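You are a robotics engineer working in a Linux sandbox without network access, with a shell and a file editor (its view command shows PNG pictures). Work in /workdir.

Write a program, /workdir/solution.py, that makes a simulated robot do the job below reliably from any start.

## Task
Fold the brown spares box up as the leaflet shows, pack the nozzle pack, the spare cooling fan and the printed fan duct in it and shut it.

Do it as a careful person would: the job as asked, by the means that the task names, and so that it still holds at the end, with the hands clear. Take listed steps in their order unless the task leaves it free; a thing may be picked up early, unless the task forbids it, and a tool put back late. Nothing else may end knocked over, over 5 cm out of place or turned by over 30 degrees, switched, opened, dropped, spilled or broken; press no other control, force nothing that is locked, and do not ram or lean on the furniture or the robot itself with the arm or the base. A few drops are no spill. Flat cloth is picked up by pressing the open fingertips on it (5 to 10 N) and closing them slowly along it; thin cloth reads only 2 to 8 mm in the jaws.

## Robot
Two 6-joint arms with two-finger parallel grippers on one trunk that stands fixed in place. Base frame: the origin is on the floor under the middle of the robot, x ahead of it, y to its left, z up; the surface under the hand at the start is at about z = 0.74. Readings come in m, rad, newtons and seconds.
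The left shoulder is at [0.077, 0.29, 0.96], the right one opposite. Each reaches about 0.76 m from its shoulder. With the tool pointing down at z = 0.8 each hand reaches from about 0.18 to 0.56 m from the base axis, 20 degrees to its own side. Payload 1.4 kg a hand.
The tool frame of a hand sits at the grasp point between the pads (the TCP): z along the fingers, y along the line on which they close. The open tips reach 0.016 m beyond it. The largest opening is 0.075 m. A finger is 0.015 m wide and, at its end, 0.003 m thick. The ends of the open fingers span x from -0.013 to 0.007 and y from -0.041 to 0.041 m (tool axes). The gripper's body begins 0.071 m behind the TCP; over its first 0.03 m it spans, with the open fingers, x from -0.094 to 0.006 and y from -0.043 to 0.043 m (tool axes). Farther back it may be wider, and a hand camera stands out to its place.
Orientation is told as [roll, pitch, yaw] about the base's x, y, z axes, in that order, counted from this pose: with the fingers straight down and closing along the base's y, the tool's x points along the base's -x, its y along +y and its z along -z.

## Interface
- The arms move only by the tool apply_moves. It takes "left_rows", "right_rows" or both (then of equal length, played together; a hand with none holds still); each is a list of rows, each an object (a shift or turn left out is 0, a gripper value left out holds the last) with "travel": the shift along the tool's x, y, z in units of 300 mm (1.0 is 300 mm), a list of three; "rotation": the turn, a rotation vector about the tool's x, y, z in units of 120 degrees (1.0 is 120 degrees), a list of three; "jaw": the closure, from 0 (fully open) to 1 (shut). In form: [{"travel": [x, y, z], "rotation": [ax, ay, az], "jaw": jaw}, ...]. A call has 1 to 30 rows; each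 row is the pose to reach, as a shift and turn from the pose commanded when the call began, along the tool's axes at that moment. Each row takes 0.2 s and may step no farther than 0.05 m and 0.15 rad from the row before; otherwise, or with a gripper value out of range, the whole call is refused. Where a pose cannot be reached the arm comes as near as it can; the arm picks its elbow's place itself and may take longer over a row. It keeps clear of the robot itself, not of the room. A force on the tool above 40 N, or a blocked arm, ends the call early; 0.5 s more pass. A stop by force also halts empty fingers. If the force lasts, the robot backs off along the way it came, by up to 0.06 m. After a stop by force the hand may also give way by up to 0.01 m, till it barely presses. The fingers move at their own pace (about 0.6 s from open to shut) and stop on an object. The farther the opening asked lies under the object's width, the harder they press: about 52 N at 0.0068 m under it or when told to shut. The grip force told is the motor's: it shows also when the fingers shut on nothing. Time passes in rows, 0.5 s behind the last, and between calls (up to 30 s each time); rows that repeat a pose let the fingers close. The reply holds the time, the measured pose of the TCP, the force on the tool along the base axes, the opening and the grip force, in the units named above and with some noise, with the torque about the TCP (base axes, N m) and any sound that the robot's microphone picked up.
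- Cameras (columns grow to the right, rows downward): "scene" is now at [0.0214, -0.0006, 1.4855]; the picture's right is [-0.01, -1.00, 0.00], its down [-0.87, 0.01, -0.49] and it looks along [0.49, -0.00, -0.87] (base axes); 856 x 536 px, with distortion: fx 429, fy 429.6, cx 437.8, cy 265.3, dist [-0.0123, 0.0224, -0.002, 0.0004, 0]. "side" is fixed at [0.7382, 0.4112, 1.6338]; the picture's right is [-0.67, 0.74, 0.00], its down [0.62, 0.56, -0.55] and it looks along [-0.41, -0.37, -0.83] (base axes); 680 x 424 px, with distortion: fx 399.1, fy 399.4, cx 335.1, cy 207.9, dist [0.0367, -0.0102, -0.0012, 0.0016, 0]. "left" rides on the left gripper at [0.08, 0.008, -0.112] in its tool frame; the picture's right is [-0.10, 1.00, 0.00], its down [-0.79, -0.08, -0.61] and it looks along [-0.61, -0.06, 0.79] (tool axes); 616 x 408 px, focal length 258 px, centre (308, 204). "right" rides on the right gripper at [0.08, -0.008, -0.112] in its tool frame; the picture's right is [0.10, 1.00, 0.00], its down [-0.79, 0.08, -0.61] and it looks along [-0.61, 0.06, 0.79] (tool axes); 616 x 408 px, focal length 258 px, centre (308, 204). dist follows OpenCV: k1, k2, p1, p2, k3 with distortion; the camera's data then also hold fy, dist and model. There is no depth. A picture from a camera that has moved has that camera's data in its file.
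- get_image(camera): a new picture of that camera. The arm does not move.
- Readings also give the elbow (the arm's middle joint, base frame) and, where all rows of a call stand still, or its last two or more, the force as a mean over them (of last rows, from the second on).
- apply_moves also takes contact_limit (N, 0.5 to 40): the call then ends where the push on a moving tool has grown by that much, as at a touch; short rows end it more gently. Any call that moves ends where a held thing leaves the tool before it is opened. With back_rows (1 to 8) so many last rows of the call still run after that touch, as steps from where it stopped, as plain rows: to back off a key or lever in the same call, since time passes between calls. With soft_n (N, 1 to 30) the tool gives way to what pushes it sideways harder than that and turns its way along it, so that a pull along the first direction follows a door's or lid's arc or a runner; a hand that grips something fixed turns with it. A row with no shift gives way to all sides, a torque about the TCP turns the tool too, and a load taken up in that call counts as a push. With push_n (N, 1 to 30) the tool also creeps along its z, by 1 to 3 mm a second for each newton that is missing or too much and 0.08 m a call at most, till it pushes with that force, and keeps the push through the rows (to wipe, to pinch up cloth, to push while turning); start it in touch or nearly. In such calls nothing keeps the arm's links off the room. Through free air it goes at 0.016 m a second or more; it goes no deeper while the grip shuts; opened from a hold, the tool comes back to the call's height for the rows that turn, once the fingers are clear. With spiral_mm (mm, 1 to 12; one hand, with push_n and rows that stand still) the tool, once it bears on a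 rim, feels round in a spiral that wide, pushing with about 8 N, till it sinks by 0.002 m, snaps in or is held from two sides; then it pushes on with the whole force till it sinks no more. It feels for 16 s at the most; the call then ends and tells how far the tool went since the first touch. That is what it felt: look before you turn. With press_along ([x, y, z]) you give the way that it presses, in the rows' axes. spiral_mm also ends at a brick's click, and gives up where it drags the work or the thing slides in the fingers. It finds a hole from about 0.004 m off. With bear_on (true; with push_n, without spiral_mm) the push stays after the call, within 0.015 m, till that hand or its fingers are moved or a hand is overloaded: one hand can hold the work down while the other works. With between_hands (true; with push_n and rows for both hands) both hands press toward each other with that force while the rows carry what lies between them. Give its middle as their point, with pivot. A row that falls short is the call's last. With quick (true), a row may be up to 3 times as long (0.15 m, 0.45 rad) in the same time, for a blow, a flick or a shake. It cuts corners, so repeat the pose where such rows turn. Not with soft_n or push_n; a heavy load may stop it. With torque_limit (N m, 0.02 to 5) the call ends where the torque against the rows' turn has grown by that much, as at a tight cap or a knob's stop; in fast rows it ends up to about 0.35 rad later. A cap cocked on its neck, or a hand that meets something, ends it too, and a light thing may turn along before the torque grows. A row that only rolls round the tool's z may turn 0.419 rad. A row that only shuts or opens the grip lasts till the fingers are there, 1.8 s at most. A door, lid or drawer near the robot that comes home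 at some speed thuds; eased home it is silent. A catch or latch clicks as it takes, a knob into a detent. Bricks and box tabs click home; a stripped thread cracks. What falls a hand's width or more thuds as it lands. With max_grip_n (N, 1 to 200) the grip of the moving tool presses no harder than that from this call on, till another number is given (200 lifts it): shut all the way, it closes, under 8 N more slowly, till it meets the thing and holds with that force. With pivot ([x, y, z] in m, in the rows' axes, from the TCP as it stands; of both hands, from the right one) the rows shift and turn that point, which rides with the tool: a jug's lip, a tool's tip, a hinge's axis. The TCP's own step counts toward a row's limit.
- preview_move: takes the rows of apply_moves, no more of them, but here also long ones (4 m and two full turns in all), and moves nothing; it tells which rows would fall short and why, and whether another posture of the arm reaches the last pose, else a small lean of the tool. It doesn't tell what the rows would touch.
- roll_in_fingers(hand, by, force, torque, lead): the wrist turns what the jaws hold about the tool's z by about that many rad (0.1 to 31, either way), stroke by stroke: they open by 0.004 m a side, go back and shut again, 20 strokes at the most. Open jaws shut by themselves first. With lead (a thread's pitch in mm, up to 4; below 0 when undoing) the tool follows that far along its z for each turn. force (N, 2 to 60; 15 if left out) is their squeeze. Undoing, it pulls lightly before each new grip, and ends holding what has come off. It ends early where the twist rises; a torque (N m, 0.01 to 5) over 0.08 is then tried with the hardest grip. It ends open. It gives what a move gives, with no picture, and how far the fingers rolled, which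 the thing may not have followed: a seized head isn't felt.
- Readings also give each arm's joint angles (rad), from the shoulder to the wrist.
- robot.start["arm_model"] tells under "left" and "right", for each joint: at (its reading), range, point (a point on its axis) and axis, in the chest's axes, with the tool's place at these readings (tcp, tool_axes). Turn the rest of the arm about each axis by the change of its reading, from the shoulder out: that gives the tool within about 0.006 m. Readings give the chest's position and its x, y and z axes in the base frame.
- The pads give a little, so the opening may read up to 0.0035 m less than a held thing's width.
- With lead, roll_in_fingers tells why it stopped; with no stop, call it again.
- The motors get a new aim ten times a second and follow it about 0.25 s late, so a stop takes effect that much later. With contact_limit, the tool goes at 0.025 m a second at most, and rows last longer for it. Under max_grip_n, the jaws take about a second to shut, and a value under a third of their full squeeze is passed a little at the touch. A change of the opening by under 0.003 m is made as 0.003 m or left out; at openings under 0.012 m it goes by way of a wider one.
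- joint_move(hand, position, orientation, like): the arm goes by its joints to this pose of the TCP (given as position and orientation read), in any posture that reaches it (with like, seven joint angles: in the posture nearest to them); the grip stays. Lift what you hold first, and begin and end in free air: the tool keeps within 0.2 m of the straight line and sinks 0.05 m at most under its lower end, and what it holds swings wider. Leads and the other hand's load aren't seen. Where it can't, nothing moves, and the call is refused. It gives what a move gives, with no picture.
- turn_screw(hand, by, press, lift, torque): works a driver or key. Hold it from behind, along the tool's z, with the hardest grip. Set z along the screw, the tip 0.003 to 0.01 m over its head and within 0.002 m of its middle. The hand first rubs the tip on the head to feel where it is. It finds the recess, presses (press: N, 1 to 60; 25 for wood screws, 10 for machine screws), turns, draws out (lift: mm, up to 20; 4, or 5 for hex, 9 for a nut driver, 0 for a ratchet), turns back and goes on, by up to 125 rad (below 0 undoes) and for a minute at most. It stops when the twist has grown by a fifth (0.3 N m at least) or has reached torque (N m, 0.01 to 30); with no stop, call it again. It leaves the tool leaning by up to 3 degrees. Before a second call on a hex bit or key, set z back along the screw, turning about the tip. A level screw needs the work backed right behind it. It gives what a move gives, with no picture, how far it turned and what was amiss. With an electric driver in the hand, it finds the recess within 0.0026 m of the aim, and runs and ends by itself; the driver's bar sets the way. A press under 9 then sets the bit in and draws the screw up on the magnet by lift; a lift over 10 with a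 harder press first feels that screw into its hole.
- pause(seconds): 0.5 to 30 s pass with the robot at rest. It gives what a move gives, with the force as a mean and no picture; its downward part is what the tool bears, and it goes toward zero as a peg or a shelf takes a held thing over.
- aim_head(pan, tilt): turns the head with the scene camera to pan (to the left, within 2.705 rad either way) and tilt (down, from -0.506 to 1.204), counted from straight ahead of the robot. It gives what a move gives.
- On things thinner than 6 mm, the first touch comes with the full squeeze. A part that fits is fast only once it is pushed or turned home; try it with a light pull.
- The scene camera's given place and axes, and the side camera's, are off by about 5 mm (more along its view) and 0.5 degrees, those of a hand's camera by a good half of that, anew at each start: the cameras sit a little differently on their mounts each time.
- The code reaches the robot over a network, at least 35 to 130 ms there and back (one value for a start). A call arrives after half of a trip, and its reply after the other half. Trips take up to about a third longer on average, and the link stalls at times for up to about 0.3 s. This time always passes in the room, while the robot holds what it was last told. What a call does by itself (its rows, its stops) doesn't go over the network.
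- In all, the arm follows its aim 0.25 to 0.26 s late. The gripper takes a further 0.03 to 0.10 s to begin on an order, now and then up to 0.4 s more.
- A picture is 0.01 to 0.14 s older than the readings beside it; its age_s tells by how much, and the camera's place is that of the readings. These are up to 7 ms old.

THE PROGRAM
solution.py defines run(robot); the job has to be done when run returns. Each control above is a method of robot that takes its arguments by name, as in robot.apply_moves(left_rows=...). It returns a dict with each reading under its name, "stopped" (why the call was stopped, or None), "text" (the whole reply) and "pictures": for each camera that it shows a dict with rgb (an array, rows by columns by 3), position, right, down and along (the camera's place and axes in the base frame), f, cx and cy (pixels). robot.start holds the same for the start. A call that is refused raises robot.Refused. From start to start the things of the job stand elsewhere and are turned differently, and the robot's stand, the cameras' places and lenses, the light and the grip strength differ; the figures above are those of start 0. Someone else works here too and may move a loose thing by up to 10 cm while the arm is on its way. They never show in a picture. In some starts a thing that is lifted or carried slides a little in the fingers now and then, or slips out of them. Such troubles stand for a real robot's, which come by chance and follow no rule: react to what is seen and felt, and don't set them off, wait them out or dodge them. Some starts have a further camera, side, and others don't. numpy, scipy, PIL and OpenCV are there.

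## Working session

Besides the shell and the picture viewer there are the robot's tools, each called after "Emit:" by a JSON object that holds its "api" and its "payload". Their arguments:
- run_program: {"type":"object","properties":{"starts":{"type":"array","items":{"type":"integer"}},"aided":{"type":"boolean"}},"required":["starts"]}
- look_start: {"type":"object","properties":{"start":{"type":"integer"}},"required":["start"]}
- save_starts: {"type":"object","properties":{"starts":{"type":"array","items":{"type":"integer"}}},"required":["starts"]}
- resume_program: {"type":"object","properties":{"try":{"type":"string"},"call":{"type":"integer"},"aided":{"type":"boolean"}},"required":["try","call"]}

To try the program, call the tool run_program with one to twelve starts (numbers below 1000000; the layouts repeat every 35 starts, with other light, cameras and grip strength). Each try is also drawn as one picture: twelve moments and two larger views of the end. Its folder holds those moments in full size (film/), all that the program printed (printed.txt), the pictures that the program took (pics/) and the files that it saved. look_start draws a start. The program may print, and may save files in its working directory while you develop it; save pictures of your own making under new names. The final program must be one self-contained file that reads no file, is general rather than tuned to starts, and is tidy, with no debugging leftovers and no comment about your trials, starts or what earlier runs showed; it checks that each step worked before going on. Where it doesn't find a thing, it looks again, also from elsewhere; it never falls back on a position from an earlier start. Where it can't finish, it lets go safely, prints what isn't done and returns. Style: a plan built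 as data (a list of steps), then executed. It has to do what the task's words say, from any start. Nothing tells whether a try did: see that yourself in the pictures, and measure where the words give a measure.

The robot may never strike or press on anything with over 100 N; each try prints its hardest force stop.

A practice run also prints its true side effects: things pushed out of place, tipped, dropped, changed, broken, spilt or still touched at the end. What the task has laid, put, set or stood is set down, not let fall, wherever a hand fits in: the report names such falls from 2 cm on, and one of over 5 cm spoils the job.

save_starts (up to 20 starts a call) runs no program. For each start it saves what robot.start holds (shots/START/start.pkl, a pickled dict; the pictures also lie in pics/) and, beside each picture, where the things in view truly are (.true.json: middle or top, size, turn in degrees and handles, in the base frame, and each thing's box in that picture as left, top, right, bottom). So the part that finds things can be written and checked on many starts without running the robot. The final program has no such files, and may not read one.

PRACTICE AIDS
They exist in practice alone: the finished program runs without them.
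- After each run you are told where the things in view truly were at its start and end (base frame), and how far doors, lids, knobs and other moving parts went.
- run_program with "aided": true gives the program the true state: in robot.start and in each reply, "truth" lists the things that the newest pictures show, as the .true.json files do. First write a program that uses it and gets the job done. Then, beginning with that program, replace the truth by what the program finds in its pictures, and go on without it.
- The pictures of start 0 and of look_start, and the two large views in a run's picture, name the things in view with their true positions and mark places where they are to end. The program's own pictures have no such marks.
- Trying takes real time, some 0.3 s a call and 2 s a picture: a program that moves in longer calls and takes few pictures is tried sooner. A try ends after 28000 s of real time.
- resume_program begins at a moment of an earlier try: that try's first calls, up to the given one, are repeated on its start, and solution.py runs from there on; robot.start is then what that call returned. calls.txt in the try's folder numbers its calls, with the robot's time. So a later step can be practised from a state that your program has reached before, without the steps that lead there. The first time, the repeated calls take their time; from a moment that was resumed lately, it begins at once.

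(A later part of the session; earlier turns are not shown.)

```bash
cd /workdir && cat src/55_survey.py src/70_pack.py src/90_plan.py src/99_run.py
```

```text
# ---------------------------------------------------------------- getting ready

GLANCES = ((0.1, 1.0), (0.5, 1.0), (-0.4, 1.0), (0.1, 0.75))      # pan and tilt of the head
ROLL = dict(front=90, top=90, inner=90)
SHUT = dict(back=88, lid=93, flap=86, wingL=99, wingR=99)
ROLL_CHOICES = [ROLL, *[dict(front=front, top=35, inner=83) for front in (54, 70)],
                *[dict(front=front, top=2, inner=88) for front in (35, 54)]]
LID_CHOICES = [SHUT, dict(back=87, lid=83, flap=55), dict(back=85, lid=65, flap=60),
               *[dict(back=back, lid=lid, flap=60) for back in (50, 68, 85) for lid in (20, 45)],
               *[dict(back=back, lid=0, flap=60) for back in (0, 16, 32, 48)]]
FOLD_CHOICES = [LID_CHOICES, ROLL_CHOICES, *[[{name: angle} for angle in range(0, 101, 16)] for name in NAMES[1:]]]
BLANK_MIDDLE = (0, 50, 0)


class Surveyor(Rig):
    """Finds the things on the table."""

    def __init__(self, robot):
        super().__init__(robot)
        self.table_edge, self.glance, self.spares = 0.0, None, {}
        self.stowed = {}          # place (mm) and yaw in the box of each spare that is packed
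        self.carrying = None      # name of the spare in the right hand, with the side and pitch of the grip
        for hand in HANDS:
            self.belief.see_fingers(Camera(robot.start["pictures"][hand]), hand)

    def park(self, *hands):
        for hand in hands or HANDS:
            side = 1 if hand == "left" else -1
            R = tool_axes(-Z, camera=np.array([-1, -0.6 * side, 0]))
            self.go(hand, Pose((0.30, side * 0.48, 0.98), R, 0.0 if self.carrying and hand == "right" else OPEN))

    def search(self, what, find):
        """Turn the head from glance to glance till find succeeds on its picture."""
        for glance in sorted(GLANCES, key=lambda g: g != self.glance):
            if glance != self.glance:
                self.take(self.robot.aim_head(pan=glance[0], tilt=glance[1]))
                self.belief.forget_scene()
                self.glance = glance
            if find(self.picture("scene")):
                return
        raise Setback(f"the {what} is not to be seen")

    def find_box(self, camera):
        near = self.box.p
        view = TopView(camera, (near[0], near[1], TABLE), (0.3, 0.5), 0.004, self.room.hides)
        if "board" in self.room.blocks:
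            view.seen &= block_distance(view.points, *self.room.blocks["board"]) > 0.006
        panels = [(self.box.corners(name) - near) @ self.box.R for name in NAMES]
        for most, enough in ((40, 0.7), (180, 0.4))[not self.box.angles.any():]:
            yaws = round(self.box.yaw) + np.arange(-most, most, 4)
            fit, foot, yaw = view.find(view.shows_card(), panels, yaws, 0.016, view.points[..., 0] > self.table_edge)
            log('  box',f'{fit:.2f}',fm(foot,1e3),yaw)
            if fit > enough:
                break
        if fit > 0.4:
            self.belief.place(foot[0], foot[1], yaw)
        return fit > 0.4

    def find_surroundings(self, camera):
        view = TopView(camera, (0.5, 0.0, TABLE), (0.4, 0.65), 0.004, self.room.hides)
        mat = view.points[view.shows_mat()]
        self.table_edge = (np.percentile(mat[:, 0], 1) if len(mat) > 500 else self.box.p[0] - 0.1) - 0.017
        contrast, leaflet = find_leaflet(camera, self.box.p, self.room.hides)
        view.seen &= self.box.distance(view.points) > 0.008
        fit, foot, yaw = view.find(view.warmth > 0.13, [BOARD], range(0, 180, 3), 0.012,
                                   view.points[..., 0] > self.table_edge)
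        log('  room',f'{contrast:.3f}',fm(leaflet,1,3),f'board {fit:.2f}',fm(foot,1e3),yaw,f'edge {self.table_edge:.3f}')
        self.room.blocks.update(leaflet=leaflet_block(*leaflet), board=block_round(BOARD, foot, yaw))
        return contrast > 0.04 and fit > 0.45

    def ground(self, place):
        """The point of the board or else the table under this place."""
        on_board = block_distance(np.r_[place[:2], TABLE + 0.004], *self.room.blocks["board"]) < 0
        return np.r_[place[:2], TABLE + BOARD[:, 2].max() * on_board]

    def hides_spares(self, eye, points):
        share = np.minimum(self.box.cast(eye, points)[1], 1)
        return self.room.hides(eye, points) | (eye[2] + share * (points[:, 2] - eye[2]) > TABLE + 0.03)

    def match_spare(self, name, camera, middle, reach, pitch, yaws):
        view = TopView(camera, middle, reach, pitch, self.hides_spares)
        return view.find(view.shows(name), [SPARES[name]], yaws, 0.008, view.points[..., 0] > self.table_edge)

    def find_spare(self, name, camera, near=None, reach=0.3, pitch=0.002):
        near = self.room.blocks["board"][0] if near is None else near
        fit, foot, yaw = self.match_spare(name, camera, self.ground(near), reach, pitch, range(0, ALIKE[name], 4))
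        log('  spare',name,f'{fit:.2f}',fm(foot,1e3),yaw)
        if fit > 0.45:
            self.note_spare(name, self.ground(foot), yaw)
        return fit > 0.45

    def range_spare(self, name, camera):
        """Correct the place of a spare by its size in the picture; returns how much higher it seems than it is."""
        (foot, yaw), matches = self.spares[name], []
        for rise in np.arange(-0.016, 0.021, 0.004):
            middle = foot + (camera.p - foot) * rise / (camera.p - foot)[2]
            fit, place, turned = self.match_spare(name, camera, middle, 0.1, 0.001, yaw + np.arange(-8, 9, 4))
            matches.append((fit - 100 * rise ** 2, rise, place, turned))
        log('  range',fm([m[0] for m in matches],100),fm(max(matches)[2],1e3),max(matches)[3])
        _, rise, place, turned = max(matches)
        self.note_spare(name, place - rise * Z, turned)
        return rise

    def note_spare(self, name, foot, yaw):
        self.spares[name], self.room.blocks[name] = (foot, yaw), block_round(SPARES[name], foot, yaw)

    def survey(self):
        self.park()
        self.search("box", self.find_box)
        self.look("scene")
        self.search("leaflet, the board or a spare", lambda camera: self.find_surroundings(camera)
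                    and all([self.find_spare(name, camera) for name in SPARES]))

    def view(self, hand="left"):
        """Bring a hand's camera to where it overlooks the whole box."""
        middle = self.box.at(0, 70, 0)
        toward = unit((middle - self.arms[hand].points[0]) * (1, 1, 0))
        poses = [Pose(middle + height * Z - back * toward, about(Z, np.degrees(np.arcsin(toward[1]))) @ about(Y, pitch) @ DOWN)
                 for back in (0.06, 0.12, 0.18, 0.24) for height, pitch in ((0.25, 0), (0.22, 0), (0.19, 0), (0.2, -15))]
        self.go(hand, max(poses, key=lambda pose: min(self.ease(hand, [pose], ()), 0.12)))

    def guesses(self, choices):
        """A guess for each choice of angles; the roll cannot stand unless its tabs have clicked."""
        return [partial(self.belief.expect, 2 if choice in (ROLL, SHUT) else 7, **choice)
                for choice in choices if choice != ROLL or "click" in self.heard]

    def refind_box(self):
        """Find the box anew after something unforeseen, with the angles of the creases that were being bent."""
        self.search("box", self.find_box)
        unsure = [choices for choices in FOLD_CHOICES if self.belief.spread(next(iter(choices[0]))) > 20]
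        self.belief.loosen(0, 0, 5)
        self.belief.distrust_arms()
        self.view()
        for choices in unsure[:1]:
            self.look("left", self.guesses(choices))
        self.look("left", suspects=NAMES[1:])
        self.park("left")

    def calibrate(self, hand):
        """Look at the blank from several sides, which shows how this arm's readings err."""
        side = 1 if hand == "left" else -1
        middle = self.box.at(*BLANK_MIDDLE) + (0.03 if hand == "left" else -0.13) * Y
        views = [((0, 0, 0.15), 0, 0, -15), ((0, 0.06, 0.09), 30, 25, -10), ((0.02, -0.08, 0.07), -30, -25, -10),
                 ((-0.03, 0, 0.06), -80, 0, -20), ((0, 0.04, 0.05), -20, -25, -25), ((-0.05, 0.05, 0.07), -50, 15, -30)]
        seen = 0
        for shift, yaw, roll, pitch in views:
            R = about(Z, side * yaw) @ about(X, side * roll) @ about(Y, pitch) @ DOWN
            for nearer in (0, 0.05, 0.1):
                pose = Pose(middle + np.array(shift) * (1, side, 1), R)
                pose = pose.changed(nearer * unit((self.arms[hand].points[0] - middle) * (1, 1, 0)))
                if self.ease(hand, [pose]) > 0.1:
                    self.go(hand, pose)
                    self.look(hand)
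                    seen += 1
                    break
        self.park(hand)
        if seen < 3:
            raise Setback(f"the {hand} arm does not reach the box")


# ---------------------------------------------------------------- packing

# Place on the box's floor (mm), and the yaws in the box that suit each spare.
BERTHS = {FAN: ((31, 35), (0, 90, 180, 270)), DUCT: ((-31, 35), (0, 90, 180, 270)), PACK: ((0, -19), (0, 180))}
HOLD = 12             # newtons with which a spare is gripped


def grip_on(name, foot, yaw, side, pitch, play=0.0, skew=0.0):
    """The fingertips at a spare's foot, closing along its y (side 0, 180) or its x (side 90, 270)."""
    width = np.ptp(SPARES[name], axis=0)[0 if side % 180 else 1]
    if name == DUCT and side % 180:
        foot, width = foot + about(Z, yaw) @ (0, 0.014, 0), 0.028
    R = about(Z, yaw + side + skew) @ about(Y, pitch) @ DOWN
    return Pose(foot + 0.006 * sin(abs(pitch)) * Z, R, min(width + play, OPEN))


def above(pose, height=0.06):
    return pose.changed(height * (Z - 0.4 * pose.R[:, 2]))


class Packer(Folder):
    """Puts the spares in the box."""

    def berths(self, name):
        """Where in the box a spare is to lie: at its own place, or the nearest one that is free."""
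        wanted, yaws = BERTHS[name]
        outline = SPARES[name][SPARES[name][:, 2] == 0] * 1000
        rim = np.vstack([outline, (outline + np.roll(outline, 1, 0)) / 2, [[0, 0, 0]]])

        def cost(place):
            points = np.array([self.box.at(*point) for point in rim + (*place, 8)])
            room = min([0.01] + [block_distance(points, *self.room.blocks[other]).min() for other in self.stowed])
            return norm(np.subtract(place, wanted)) / 1000 - 20 * room

        place = min([wanted, *product(range(-35, 36, 7), range(-19, 36, 6))], key=cost)
        return [(self.box.at(*place, 1.4), self.box.yaw + yaw) for yaw in yaws]

    def halts(self, hand):
        """Free places within easy reach where a spare can be set down to be gripped anew."""
        shoulder, places = self.arms[hand].points[0], []
        for radius, bearing in product((0.42, 0.47, 0.37), range(-15, 46, 6)):
            foot = self.ground(shoulder + about(Z, bearing * -np.sign(shoulder[1])) @ X * radius)
            rim = foot + 0.045 * np.array([(cos(a), sin(a), 0.1) for a in range(0, 360, 45)])
            level = all(self.ground(point)[2] == foot[2] for point in rim) and rim[:, 0].min() > self.table_edge
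            room = [block_distance(foot, *block) for key, block in self.room.blocks.items() if key != "board"]
            if level and min(self.box.distance(foot), *room) > 0.06:
                places += [(foot, bearing * -np.sign(shoulder[1]) + yaw) for yaw in range(0, 360, 90)]
        return places[:16]

    def best_setting(self, hand, name, side, pitch, places):
        """How well, where among places and at what pitch a spare gripped in this way can be set down."""
        def worth(way):
            pose = grip_on(name, *places[way[0]], side, way[1], 0.008)
            ease = self.ease(hand, [above(pose, 0.07), pose.changed(0.006 * Z)], ())
            return min(ease, 0.2) + 1 - (way[1] - pitch) / 60 if ease else 0

        way = max(product(range(len(places)), (pitch, pitch + 12)), key=worth)
        return worth(way), *way

    def plan_move(self, hand, name, places, skews=(0,)):
        """Side, pitch and skew of the grip that takes a spare to one of the places most easily, or None."""
        ways = []
        for side, pitch, skew in product((0, 90, 180, 270), (-15, -30, -45, -52), skews):
            pose = grip_on(name, *self.spares[name], side, pitch, 0.024, skew)
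            ease = self.ease(hand, [above(pose), pose.changed(0.006 * Z)], ())
            setting = ease and self.best_setting(hand, name, side, pitch, places)[0]
            if setting:
                narrow = name == DUCT and side % 180
                ways.append((min(ease, 0.2) + setting + pitch / 400 - abs(skew) / 200 + 0.05 * bool(narrow), side, pitch, skew))
        log('  move',name,fm(max(ways),1,2) if ways else None)
        return max(ways)[1:] if ways else None

    def sight(self, hand, name, near):
        """Find a spare by the hand's camera, one in the box from high above; returns how much higher it seems."""
        inside = self.box.distance(near) < 0.01
        if inside:
            self.view(hand)
        camera = self.look(hand) if inside else self.picture(hand)
        if not self.find_spare(name, camera, near, 0.14, 0.001):
            raise Setback(f"the {name} is not where it should be")
        return 0.0 if inside else self.range_spare(name, camera)

    def take_spare(self, hand, name):
        """Grip a spare and lift it."""
        for _ in range(4):
            self.room.blocks.pop(name, None)
            grip = self.plan_move(hand, name, self.berths(name))
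            grip = grip or self.plan_move(hand, name, self.halts(hand), (0, 20, -20))
            if not grip:
                raise Setback(f"the {hand} arm does not reach the {name}")
            (side, pitch, skew), (foot, yaw) = grip, self.spares[name]
            self.go(hand, above(grip_on(name, foot, yaw, side, pitch, 0.05, skew)))
            rise = self.sight(hand, name, foot)
            found, turned = self.spares[name][0], (self.spares[name][1] - yaw + ALIKE[name] / 2) % ALIKE[name] - ALIKE[name] / 2
            if norm(found - foot) < 0.025 and abs(turned) < 20:
                break
        else:
            raise Setback(f"the {name} does not stay in one place")
        self.room.blocks.pop(name)
        pose = partial(grip_on, name, found + 0.7 * rise * Z, yaw + turned, side, pitch, skew=skew)
        wide = pose(0.026)
        self.follow(0.005, **{hand: [above(wide), above(wide, 0.03), wide.changed(0.004 * Z), wide.changed(-0.001 * Z)]})
        trace('down',self,hand)
        self.follow(0.003, HOLD, 0.02, **{hand: [pose(-0.008)] * 4})
        trace('shut',self,hand)
        if self.arms[hand].gap < pose(-0.014).gap:
            raise Setback(f"the fingers have missed the {name}")
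        self.carrying = name, side, pitch
        self.follow(0.006, HOLD, OPEN, **{hand: [pose(-0.008).changed(0.015 * Z), above(pose(-0.008))]})
        trace('lifted',self,hand)

    def set_spare_down(self, hand, find_places):
        """Set the spare in the fingers down at one of the places that find_places gives, if the arm can."""
        (name, side, pitch), places = self.carrying, find_places()
        worth, choice, pitch = self.best_setting(hand, name, side, pitch, places)
        if not worth:
            return False

        def pose(play):
            return grip_on(name, *places[choice], side, pitch, play)

        self.go(hand, above(pose(0), 0.07).changed(gap=0.0))
        if self.box.distance(pose(0).tip) < 0.01:
            self.room.laden = hand
            try:
                self.look(hand)
            finally:
                self.room.laden = None
            places = find_places()
        if self.arms[hand].gap < 0.012:
            raise Slipped(f"the {name} has left the fingers")
        self.follow(0.005, HOLD, OPEN, **{hand: [above(pose(-0.008), 0.065)]
                                          + [pose(-0.008).changed(z * Z) for z in (0.025, 0.006, -0.002)]})
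        trace('set',self,hand)
        loose, self.carrying = pose(0).changed(gap=min(self.arms[hand].gap + 0.01, OPEN)), None
        self.follow(0.002, **{hand: [loose] * 3})
        self.follow(0.005, **{hand: [above(loose, 0.02), above(loose, 0.07)]})
        self.note_spare(name, *places[choice])
        trace('off',self,hand)
        return True

    def packed(self, name):
        """Whether a spare lies in the box, clear of where the wings and the flap will be."""
        foot, yaw = self.spares[name]
        corners = (SPARES[name] @ about(Z, yaw).T + foot - self.box.p) @ self.box.R
        if abs(corners[:, 0]).max() < 0.076 and corners[:, 1].min() > -0.057 and corners[:, 1].max() < 0.082:
            self.stowed[name] = np.r_[(foot - self.box.p) @ self.box.R[:, :2] * 1000, 1.4], yaw - self.box.yaw
        return name in self.stowed

    def pack(self, hand, name):
        for _ in range(3):
            if not self.carrying:
                if self.packed(name):
                    return
                self.take_spare(hand, name)
            if not any(self.set_spare_down(hand, places) for places in (partial(self.berths, name), partial(self.halts, hand))):
                raise Setback(f"the {hand} arm finds no place for the {name}")
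            self.sight(hand, name, self.spares[name][0])
        if not self.packed(name):
            raise Setback(f"the {name} is not in the box")


# ---------------------------------------------------------------- the job

class Job(Packer):

    def raise_side(self, hand, name):
        if self.box[name] < 25:
            self.lay_box(hand, *self.lane)
        self.raise_panel(hand, name, 49.2, 89, 84, beyond=6, places=(0, 20, -20))

    def raise_first_side(self, hand):
        handy = self.arms[hand].points[0] + 0.38 * X
        nearer = min(("sideL", "sideR"), key=lambda name: norm(Crease(self.box, name).origin - handy) - self.box[name])
        self.raise_panel(hand, nearer, 49.2, 89, 60, beyond=6, places=(0, 25, -25))

    def crease_inner_wall(self, enough=47):
        self.raise_panel("left", "inner", 46.8, 54, enough, (3, 41), 0, places=(0, -15, 15, -30, 30))

    def curl_inner_wall(self):
        for _ in range(4):
            self.crease_inner_wall(44)
            if self.box["inner"] > 85:
                return
            self.pinch("left", "inner", 46.8, 170, [53], range(-20, 21, 5), 30)
            self.gauge("left", "inner", 32, 93)
        if self.box["inner"] <= 85:
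            raise Setback("the inner wall does not curl")

    def raise_front_wall(self, enough=47):
        for _ in range(6):
            start = self.box["front"]
            if start > enough:
                return
            inset = np.interp(start, (0, 26, 33), (12, 16, 22))
            peak = self.pinch("left", "front", 56, 89, [inset], (-20, -25, -15, -30), 50)
            self.belief.expect(6, top=self.box["top"], inner=self.box["inner"])
            self.gauge("left", "front", start, rest_angle(peak))
        if self.box["front"] <= enough:
            raise Setback("the front wall does not stay up")

    def rolled(self):
        return self.box["front"] > 84 and "click" in self.heard

    def lock_roll(self):
        if not self.rolled():
            self.raise_front_wall(42)
            self.pin("left", [(0, 100, 1.4), (0, 150, 1.4), (-40, 150, 1.4)], 10, (15, 0))
            self.heard = ""
            self.staple("right")
            self.press_ridge("left")
            self.park("right")
            self.view()
            self.belief.loosen(0.006, 2)
            self.look("left", self.guesses(ROLL_CHOICES))
        if not self.rolled():
            raise Setback("the tabs are not in their slots")
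        self.belief.lock("front", "top", "inner", "sideL", "sideR", "fearL", "fearR")

    def card_outside(self, camera):
        """The area (m2) over which card shows beyond the outline of the shut box."""
        view = TopView(camera, self.box.at(0, 0, 50), (0.125, 0.11), 0.001, self.room.hides)
        covered = self.box.folded(**SHUT).cast(camera.p, view.points.reshape(-1, 3))[0] >= 0
        covered = cv2.dilate(covered.reshape(view.seen.shape).astype(np.uint8), view.brush(0.004)) > 0
        beneath = camera.p + (view.points - camera.p) * (camera.p[2] - TABLE) / (camera.p - view.middle)[2]
        wood = block_distance(beneath, *self.room.blocks["board"]) < 0.025
        return (view.seen & view.shows_card() & ~covered & ~wood).sum() * view.pitch ** 2

    def shut_lid(self):
        if self.box["back"] + self.box["lid"] < 165:
            self.sweep("left", 66)
            self.tuck_flap("right")
        self.park("left")
        self.view("right")
        self.belief.loosen(0.008, 3)
        outside = self.card_outside(self.look("right", self.guesses([SHUT])))
        log('  outside',round(outside*1e6),fm([self.box['back'],self.box['lid']]))
        if outside > 0.0003:
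            self.belief.unsettle("back", "lid")
            raise Setback("the lid is not shut with its wings and flap inside")
        self.park()

    def let_go(self):
        """Take both hands off the work and out of the way; a spare in the fingers stays there."""
        for hand in HANDS:
            here = self.here(hand)
            gap = 0.0 if self.carrying and hand == "right" else min(here.gap + 0.015, OPEN)
            free = here.changed(0.003 * Z, gap=gap)
            with suppress(Setback):
                self.follow(0.004, HOLD, **{hand: [free] * 3 + [free.changed(-0.04 * free.R[:, 2]), above(free, 0.07)]
                                            if here.tip[2] < TABLE + 0.2 else free})
        self.park()
        if self.arms["right"].gap < 0.012:
            self.carrying = None

    def recover(self):
        self.let_go()
        self.refind_box()
        self.search("leaflet or the board", self.find_surroundings)
        for name in SPARES:
            if name in self.stowed:
                self.note_spare(name, self.box.at(*self.stowed[name][0]), self.box.yaw + self.stowed[name][1])
            elif not (self.carrying and self.carrying[0] == name):
                self.search(name, partial(self.find_spare, name, reach=0.45))
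        if self.lane and self.box["lid"] < 50:
            if abs(self.box.yaw) > 12 or (abs(self.box_course()[-1].p - self.box.p) > (0.02, 0.04, 1)).any():
                self.lay_box("left", *self.lane)
                self.park("left")

    def give_up(self):
        with suppress(Setback, self.robot.Refused):
            if self.carrying:
                self.set_spare_down("right", partial(self.halts, "right"))
        with suppress(Setback, self.robot.Refused):
            self.let_go()


PLAN = [
    ("find the things", Job.survey),
    ("gauge the left arm", Job.calibrate, "left"),
    ("look again", Job.survey),
    ("raise one side", Job.raise_first_side, "left"),
    ("lay the box ready", Job.lay_box, "left", 0.108, 0.21),
    ("clear the way", Job.park, "left"),
    ("gauge the right arm", Job.calibrate, "right"),
    ("raise the near side", Job.raise_side, "left", "sideL"),
    ("raise the far side", Job.raise_side, "left", "sideR"),
    ("crease the inner wall", Job.crease_inner_wall),
    ("draw the box near", Job.lay_box, "left", 0.075, 0.21),
    *[("fold an ear in", Job.fold_ear, "left", ear) for ear in ("fearL", "fearR", "bearR", "bearL")],
    ("curl the inner wall", Job.curl_inner_wall),
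    ("raise the front wall", Job.raise_front_wall),
    ("lay the box between the arms", Job.lay_box, "left", 0.105, 0.14),
    ("roll the front wall over till its tabs click", Job.lock_roll),
    ("crease the flap", Job.raise_panel, "left", "flap", 39.8, 55, 49),
    *[("fold a wing in", partial(Job.raise_panel, beyond=3, places=(0, 10, -10)), "left", wing, 40.5, 95, 90)
      for wing in ("wingL", "wingR")],
    ("lift the lid", Job.lift_lid, "left"),
    ("stand the back wall up", Job.stand_lid, "left"),
    ("clear the way", Job.park, "left"),
    *[("pack the " + name, Job.pack, "right", name) for name in BERTHS],
    ("shut the lid", Job.shut_lid),
]


def carry_out(job, label, action, *arguments):
    """Take one step of the plan, starting anew from a fresh look after a setback; returns whether it worked."""
    for attempt in range(5):
        try:
            if attempt:
                job.recover()
            action(job, *arguments)
            return True
        except (Setback, job.robot.Refused) as setback:
            print(f"{label}: {setback}")
            setback_log(job,setback)
    return False


def run(robot):
    job = Job(robot)
    for done, step in enumerate(PLAN):
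        if not carry_out(job, *step):
            job.give_up()
            print("Not done: " + "; ".join(label for label, *_ in PLAN[done:]))
            return
    print("The box is folded, packed and shut.")
```

```bash
cd /workdir && sed -n 1,300p src/60_fold.py
```

```text
# ---------------------------------------------------------------- folding

SETTING = 10          # seconds for which a crease is held bent


def rest_angle(peak):
    """Where a crease springs back to after it was held at this angle."""
    return max(0.0, 0.61 * peak - 2.3)


def peak_for(rest):
    return (rest + 2.3) / 0.61


def pinch_course(length, start, inset, most_lean, peak):
    """Panel angle, lean of the hand and gap (degrees, mm) while a panel is pinched up.

    One fingertip presses on the card inset mm inside the crease. The other finger takes the panel's edge, and
    the hand leans over so that the edge need not slide on it until the panel is steep enough to do so.
    """
    def edge(angle):
        return np.array([inset + length * cos(angle) + 1.4 * sin(angle), length * sin(angle) - 1.4 * cos(angle) - 1.4])

    course, height = [], max(edge(start)[1], 0)
    for angle in np.arange(start, peak + 2, 2.0):
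        corner = edge(angle)
        lean = np.degrees(np.arctan2(corner[1], corner[0]) - np.arcsin(min(1, height / norm(corner))))
        if lean > most_lean and angle - most_lean < 42:
            break
        lean = min(max([lean, min(angle - 55, 30)] + [row[1] for row in course[-1:]]), most_lean)
        closing = np.array([cos(lean), sin(lean)])
        if corner @ closing < 4:
            break
        across = (inset * sin(angle) + 1.4 + 1.4 * cos(angle)) / sin(angle - lean) if angle > 90 + lean else np.inf
        course.append((angle, lean, across if angle > 90 + lean else corner @ closing))
    return course


def held(box, name, spot, heading, flip, gap=0.0):
    """The hand with a panel between its pads: tips at spot, fingers toward heading (mm and degrees, lying flat)."""
    axes = box.turns[INDEX[name]]
    R = tool_axes(axes @ (cos(heading), sin(heading), 0), closing=flip * axes[:, 2])
    return Pose(box.at(*spot, 0, on=name) + 0.006 * R[:, 0], R, gap)


class Folder(Surveyor):
    """Folds single creases."""

    def __init__(self, robot):
        super().__init__(robot)
        self.lane = None      # how far inside the table's edge the box has to lie at least, and at what y
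        self.tried = []       # pinches made; one that has to be made again is made in another way if it can be

    def plan_pinch(self, hand, name, length, start, insets, peak, places, leans):
        """The way of pinching that gets the panel farthest: inset, place along the crease, finger, pitch, lean."""
        ways, touching = [], moved_by(name)
        for inset, along, inner, pitch in product(insets, places, (1, -1), (0, -15, -30)):
            crease = Crease(self.box, name, along)
            for lean in leans:
                course = pinch_course(length, start, inset, lean, peak)
                rows = course[:-1:8] + course[-1:]
                wide = self.pinch_pose(crease, inset, inner, pitch, (0, rows[0][1], rows[0][2] + 12), 22, 0.3 * (start < 9))
                poses = [self.pinch_pose(crease, inset, inner, pitch, row, 22) for row in rows]
                ease = self.ease(hand, [wide] + poses, touching)
                if ease:
                    score = min(course[-1][0], peak) + 40 * min(ease, 0.3) - abs(pitch) / 5 - abs(along) / 20
                    score -= 15 * self.tried.count((name, round(start / 15), inner, pitch))
                    ways.append((score - abs(inset - insets[0]) / 3, inset, along, inner, pitch, lean))
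                    break
        if not ways:
            raise Setback(f"the {hand} arm does not reach the {name}")
        return max(ways)[1:]

    @staticmethod
    def pinch_pose(crease, inset, inner, pitch, row, press=0.0, share=0.0, brace=0.0):
        """The hand presses (N), with a share of that on the outer finger, and braces inward so as not to slip."""
        angle, lean, gap = row
        force = -press * (crease.up + np.interp(angle, (80, 120), (0, brace)) * crease.out)
        return Pose(crease.at(-inset, 0, 1.4), crease.astride(90 + lean, inner, pitch), min(gap / 1000, OPEN), inner,
                    force, np.cross(crease.way(lean) * share * gap / 1000, force))

    def pinch(self, hand, name, length, peak, insets, places=(0,), steepest=60):
        """One stroke that bends a panel up from card that lies on the table; returns the angle reached."""
        start = max(0.0, self.box[name])
        leans = [lean for lean in (60, 50, 45, 40, 35, 30, 25, 20) if lean <= min(steepest, 45 if start < 9 else 60)]
        inset, along, inner, pitch, lean = self.plan_pinch(hand, name, length, start, insets, peak, places, leans)
        course = pinch_course(length, start, inset, lean, peak)
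        brace = min(0.3, 0.1 * sum(way[0] == name and way[1] > 4 for way in self.tried))
        self.tried.append((name, round(start / 15), inner, pitch))
        log('  pinch',name,f'start {start:.0f} inset {inset:.0f} b{brace:.1f}',along,inner,pitch,lean,np.round(course[-1]))

        def pose(row, *load):
            return self.pinch_pose(crease, inset, inner, pitch, row, *load, brace=brace)

        def extent(box):
            corners = np.vstack([box.corners(n) for n in moved_by(name) if abs(AXIS[INDEX[n]] @ AXIS[INDEX[name]]) > 0.5])
            return ((corners - crease.origin) @ np.column_stack([crease.out, crease.up])).max(0) * 1000

        crease = Crease(self.box, name, along)
        width, height = extent(self.box)
        wide = (*course[0][:2], max(course[0][2], inset + width) + 12)
        aside = crease.out * max(0, wide[2] - 75) / 1000
        over = crease.up * (height + 22) / 1000 + aside
        self.go(hand, pose(wide).changed(over))
        self.look(hand)
        crease = Crease(self.box, name, along)
        flat = 0.2 * (start < 9)
        self.belief.unsettle(name)
        self.follow(0.005, **{hand: [pose(wide).changed(over), pose(wide).changed(0.005 * crease.up + aside),
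                                     pose(wide).changed(0.003 * crease.up), pose(wide).changed(-0.001 * crease.up),
                                     pose(wide, 22, 1.5 * flat)]})
        self.follow(0.002, 10, 0.006, **{hand: [pose(course[0], 22, flat)] * 3})
        trace('bite',self,hand)
        rest, lean = rest_angle(course[-1][0]), course[-1][1]
        width, height = extent(self.box.folded(**{name: rest}))
        loose = (rest, 0.4 * lean, min(74, inset + max(width, 0) + 14))
        away = pose(loose).changed(crease.up * (max(height, length) + 15) / 1000)
        try:
            self.follow(0.006, 10, 0.005, **{hand: [pose(row, 22) for row in course[2:-1:3] + course[-1:]]})
            trace('bent',self,hand)
            self.wait(SETTING)
            self.follow(**{hand: [pose((0, lean, course[-1][2] + 6), 15), pose(loose, 12), pose(loose), away]})
        except Setback:
            self.follow(**{hand: [self.goal[hand].by(inner).changed(0.004 * crease.up, gap=OPEN), away.changed(0.01 * Z, gap=OPEN)]})
        trace('off',self,hand)
        self.belief.loosen(0.006, 2)
        if course[-1][0] > 130:
            self.belief.expect(10, **{ear: self.box[ear] for ear in moved_by(name)[1:]})
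        return course[-1][0]

    def raise_panel(self, hand, name, length, rest, enough, inside=(3, 45), beyond=10, **options):
        """Pinch a panel up till it stays at an angle of enough or more, aiming at rest."""
        for _ in range(8):
            start = max(0.0, self.box[name])
            if start >= enough:
                return
            beyond += 6 * (start > enough - 12)
            inset = inside[0] if start < 9 else np.clip(63 - length * cos(start), *inside)
            insets = [inset] + [inset - less for less in (8, 16) if inset - less > inside[0]]
            peak = peak_for(rest) + beyond if rest < 92 or start > 50 else 105
            peak = self.pinch(hand, name, length, peak, insets, **options)
            self.gauge(hand, name, min(start, 60), max(start, rest_angle(peak - 0.8 * beyond)))
        if self.box[name] < enough:
            raise Setback(f"the {name} does not stay up")

    def grip_card(self, hand, wide, shut):
        """Move in on a panel with the fingers apart and shut them on its faces."""
        self.follow(0.005, **{hand: [wide.changed(-0.03 * wide.R[:, 2]), wide]})
        self.follow(0.004, **{hand: [shut] * 3})
        trace('grip %.1f' % (self.arms[hand].gap*1e3),self,hand)
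        if not 0.0007 < self.arms[hand].gap < 0.005:
            raise Setback("the fingers have missed the card")

    def plan_ear(self, hand, name, peak, holds):
        """The grip on an ear's faces that turns it farthest, its angles and the arm's postures."""
        sx, sy = np.sign(PIVOT[INDEX[name], :2])
        ways, start = [], self.box[name]
        for pitch, flip in product((0, 12, -12, 24, -24), (1, -1)):
            grip = (sx * 117, sy * 106), 90 + 90 * sx + pitch, flip
            for first in (start, start + 12, start + 24):
                angles = np.linspace(first, peak, int((peak - first) / 8) + 2)
                poses = [held(self.box.folded(**{name: a}), name, *grip, CARD) for a in angles]
                postures, margins = self.rehearse(hand, poses, moved_by(name))
                if len(postures) > 2:
                    room = min(self.plan_pin(OTHER[hand], *holds, postures[::3])[0], 0.3)
                    score = angles[len(postures) - 1] + 20 * min(margins[-1], 0.3) - (first - start) / 4 - abs(pitch) / 5
                    ways.append((score + 30 * room + 1000 * min(room, 0), -len(ways), grip, angles[:len(postures)], postures))
                    break
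        if not ways:
            raise Setback(f"the {hand} arm does not reach the {name}")
        return max(ways)[2:]

    def bend_ear(self, hand, name, peak):
        """Grip an ear by its faces and turn it inward while the other hand holds the box; returns the angle reached."""
        side, sx = "side" + name[-1], np.sign(PIVOT[INDEX[name], 0])
        holds = [(-sx * 55, -92, 1.4), (-sx * 72, -100, 1.4)], (-35, -45, -20)
        grip, angles, postures = self.plan_ear(hand, name, peak, holds)
        log('  bend',name,fm(np.hstack(grip)),np.round(angles[[0,-1]]))

        def pose(angle, gap=0.0, back=0.0, upright=True):
            there = held(self.box.folded(**{name: angle, side: 88 if upright else self.box[side]}), name, *grip, gap)
            return there.changed(-back * there.R[:, 2], force=-2 * Z * (upright and not gap))

        wide = 0.024 + (angles[0] - self.box[name]) / 900
        self.go(hand, pose(angles[0], wide, 0.035, False))
        self.pin(OTHER[hand], holds[0], 10, holds[1], postures[::3])
        self.look(hand)
        self.belief.unsettle(name)
        self.grip_card(hand, pose(angles[0], wide, upright=False), pose(angles[0], upright=False))
        self.follow(**{hand: [pose(angle) for angle in angles]})
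        trace('bent',self,'lr')
        self.wait(SETTING)
        rest = max(rest_angle(angles[-1]), angles[0])
        self.follow(**{hand: [pose(angle) for angle in np.linspace(angles[-1], rest, 6)]})
        self.follow(**{hand: [pose(rest, 0.024)] * 3 + [pose(rest, 0.024, 0.035)]})
        self.unpin(OTHER[hand])
        self.park(OTHER[hand])
        trace('off',self,hand)
        self.belief.loosen(0.005, 2, 3)
        return angles[-1]

    def fold_ear(self, hand, name):
        for _ in range(4):
            start = self.box[name]
            if start > 82:
                return
            peak = self.bend_ear(hand, name, peak_for(92))
            self.gauge(hand, name, start, max(start, rest_angle(peak)))
        if self.box[name] <= 82:
            raise Setback(f"the {name} does not stay in")

    def box_course(self):
        """The box on its way to lying square in its lane, within easy reach and clear of board and leaflet."""
        box, (inside, y) = self.box, self.lane
        middle = box.at(*BLANK_MIDDLE)
        rim = (np.einsum("nij,nj->ni", box.turns[EDGE_PANEL], EDGE_POINT) + box.shifts[EDGE_PANEL] - middle)[::4] @ box.R
        xs, ys = self.table_edge + np.arange(inside, 0.3, 0.01), np.arange(0.08, 0.42, 0.01)
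        grid, course = np.array(list(product(xs, ys, [middle[2]]))), []
        handy = np.array([0.41, y + 0.05, middle[2]])
        for yaw in np.linspace(box.yaw, 0, int(abs(box.yaw) / 10) + 2)[1:]:
            R = about(Z, yaw)
            room = [block_distance(grid[:, None] + rim @ R.T, *self.room.blocks[name]) for name in ("board", "leaflet")]
            cost = norm((grid - handy) * (2, 1, 0)) + 30 * np.maximum(0.025 - np.min(room, (0, 2)), 0)
            course.append(Box(grid[cost.argmin()] - R @ BLANK_MIDDLE / 1000, R, box.angles))
        return course

    def slide_box(self, hand, course):
        """Grip a raised side and take the box along as much of the course as the arm can."""
        def poses(name, along, pitch, flip):
            sx = AWAY[INDEX[name], 0]
            return [held(box, name, (sx * 119, along), 90 + 90 * sx + pitch, flip) for box in [self.box] + course]

        def worth(way):
            postures, margins = self.rehearse(hand, poses(*way))
            return len(postures) + min(margins[-1], 0.4) - abs(way[2]) / 300 - abs(way[1]) / 600 if postures else 0

        sides = [name for name in ("sideL", "sideR") if self.box[name] > 25]
        way = max(product(sides, (0, 25, -25), (0, 20, -20), (1, -1)), key=worth)
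        count = int(worth(way) + 0.2)
        log('  slide',way,count,len(course),fm(course[-1].p,1e3))
        if count < 2:
            raise Setback(f"the {hand} arm cannot move the box")

        def opened(pose, back):
            return pose.changed(-back * pose.R[:, 2], gap=0.03)

        self.go(hand, opened(poses(*way)[0], 0.04))
        self.look(hand)
        stroke = poses(*way)[:count]
        self.grip_card(hand, opened(stroke[0], 0), stroke[0])
        self.follow(0.006, **{hand: [pose.changed(force=-Z) for pose in stroke[1:]]})
        trace('slid',self,hand)
        self.follow(**{hand: [opened(stroke[-1], 0)] * 3 + [opened(stroke[-1], 0.04)]})
        self.belief.place(*course[count - 2].p[:2], course[count - 2].yaw, 0.008, 4)
        self.look(hand)
        trace('off',self,hand)

    def lay_box(self, hand, *lane):
        self.lane = lane
        for _ in range(6):
            course = self.box_course()
            if abs(self.box.yaw) < 5 and (abs(course[-1].p - self.box.p) < (0.012, 0.03, 1)).all():
                return
            self.slide_box(hand, course)
        raise Setback("the box does not slide into place")

    def pin_pose(self, spot, yaw, lean, pitch):
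        return Pose(self.box.at(*spot), self.box.R @ about(X, -lean) @ about(Z, yaw) @ about(Y, pitch) @ DOWN, 0.0)

    def plan_pin(self, hand, spots, leans, others=(), boxes=()):
        """The worth and the way of holding the box down on one of these spots (mm), leaning toward the lid by one of leans.

        The hand stays clear of the other arm in the postures others, and of the box as it will be in boxes.
        """
        others = [balls(self.arms[OTHER[hand]], q, 0.04) for q in others]

        def worth(way):
            there = self.pin_pose(*way).changed(0.003 * Z)
            postures, margins = self.rehearse(hand, [there], ())
            if not postures:
                return -2
            points = balls(self.arms[hand], postures[0], 0.0)
            aloof = norm(points - there.tip) > 0.02
            room = min([self.room.clearance(hand, postures[0], 0.0, other=other) for other in others]
                       + [(box.distance(points) - RADII)[aloof].min() + 0.01 for box in boxes])
            return min(margins[0], 0.3) + 20 * min(room, 0.02) + way[3] / 300 - abs(way[2] - leans[0]) / 300 - abs(way[1]) / 1500

        return max((worth(way), way) for way in product(spots, (0, 45, -45, 180, 135, -135), leans, (0, -15, -30)))

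    def pin(self, hand, spots, push, leans, others=(), boxes=()):
        """Hold the box down with the shut fingertips."""
        worth, way = self.plan_pin(hand, spots, leans, [*others, self.arms[OTHER[hand]].q], boxes)
        log('  pin',way,round(worth,2))
        if worth < -0.05:
            raise Setback(f"the {hand} hand finds no place to hold the box down")
        self.go(hand, self.pin_pose(*way).changed(0.04 * Z))
        self.look(hand)
        there = self.pin_pose(*way)
        self.follow(0.005, **{hand: [there.changed(0.015 * Z), there.changed(-0.002 * Z), there.changed(force=-push * Z)]})
        trace('pinned',self,hand)
```

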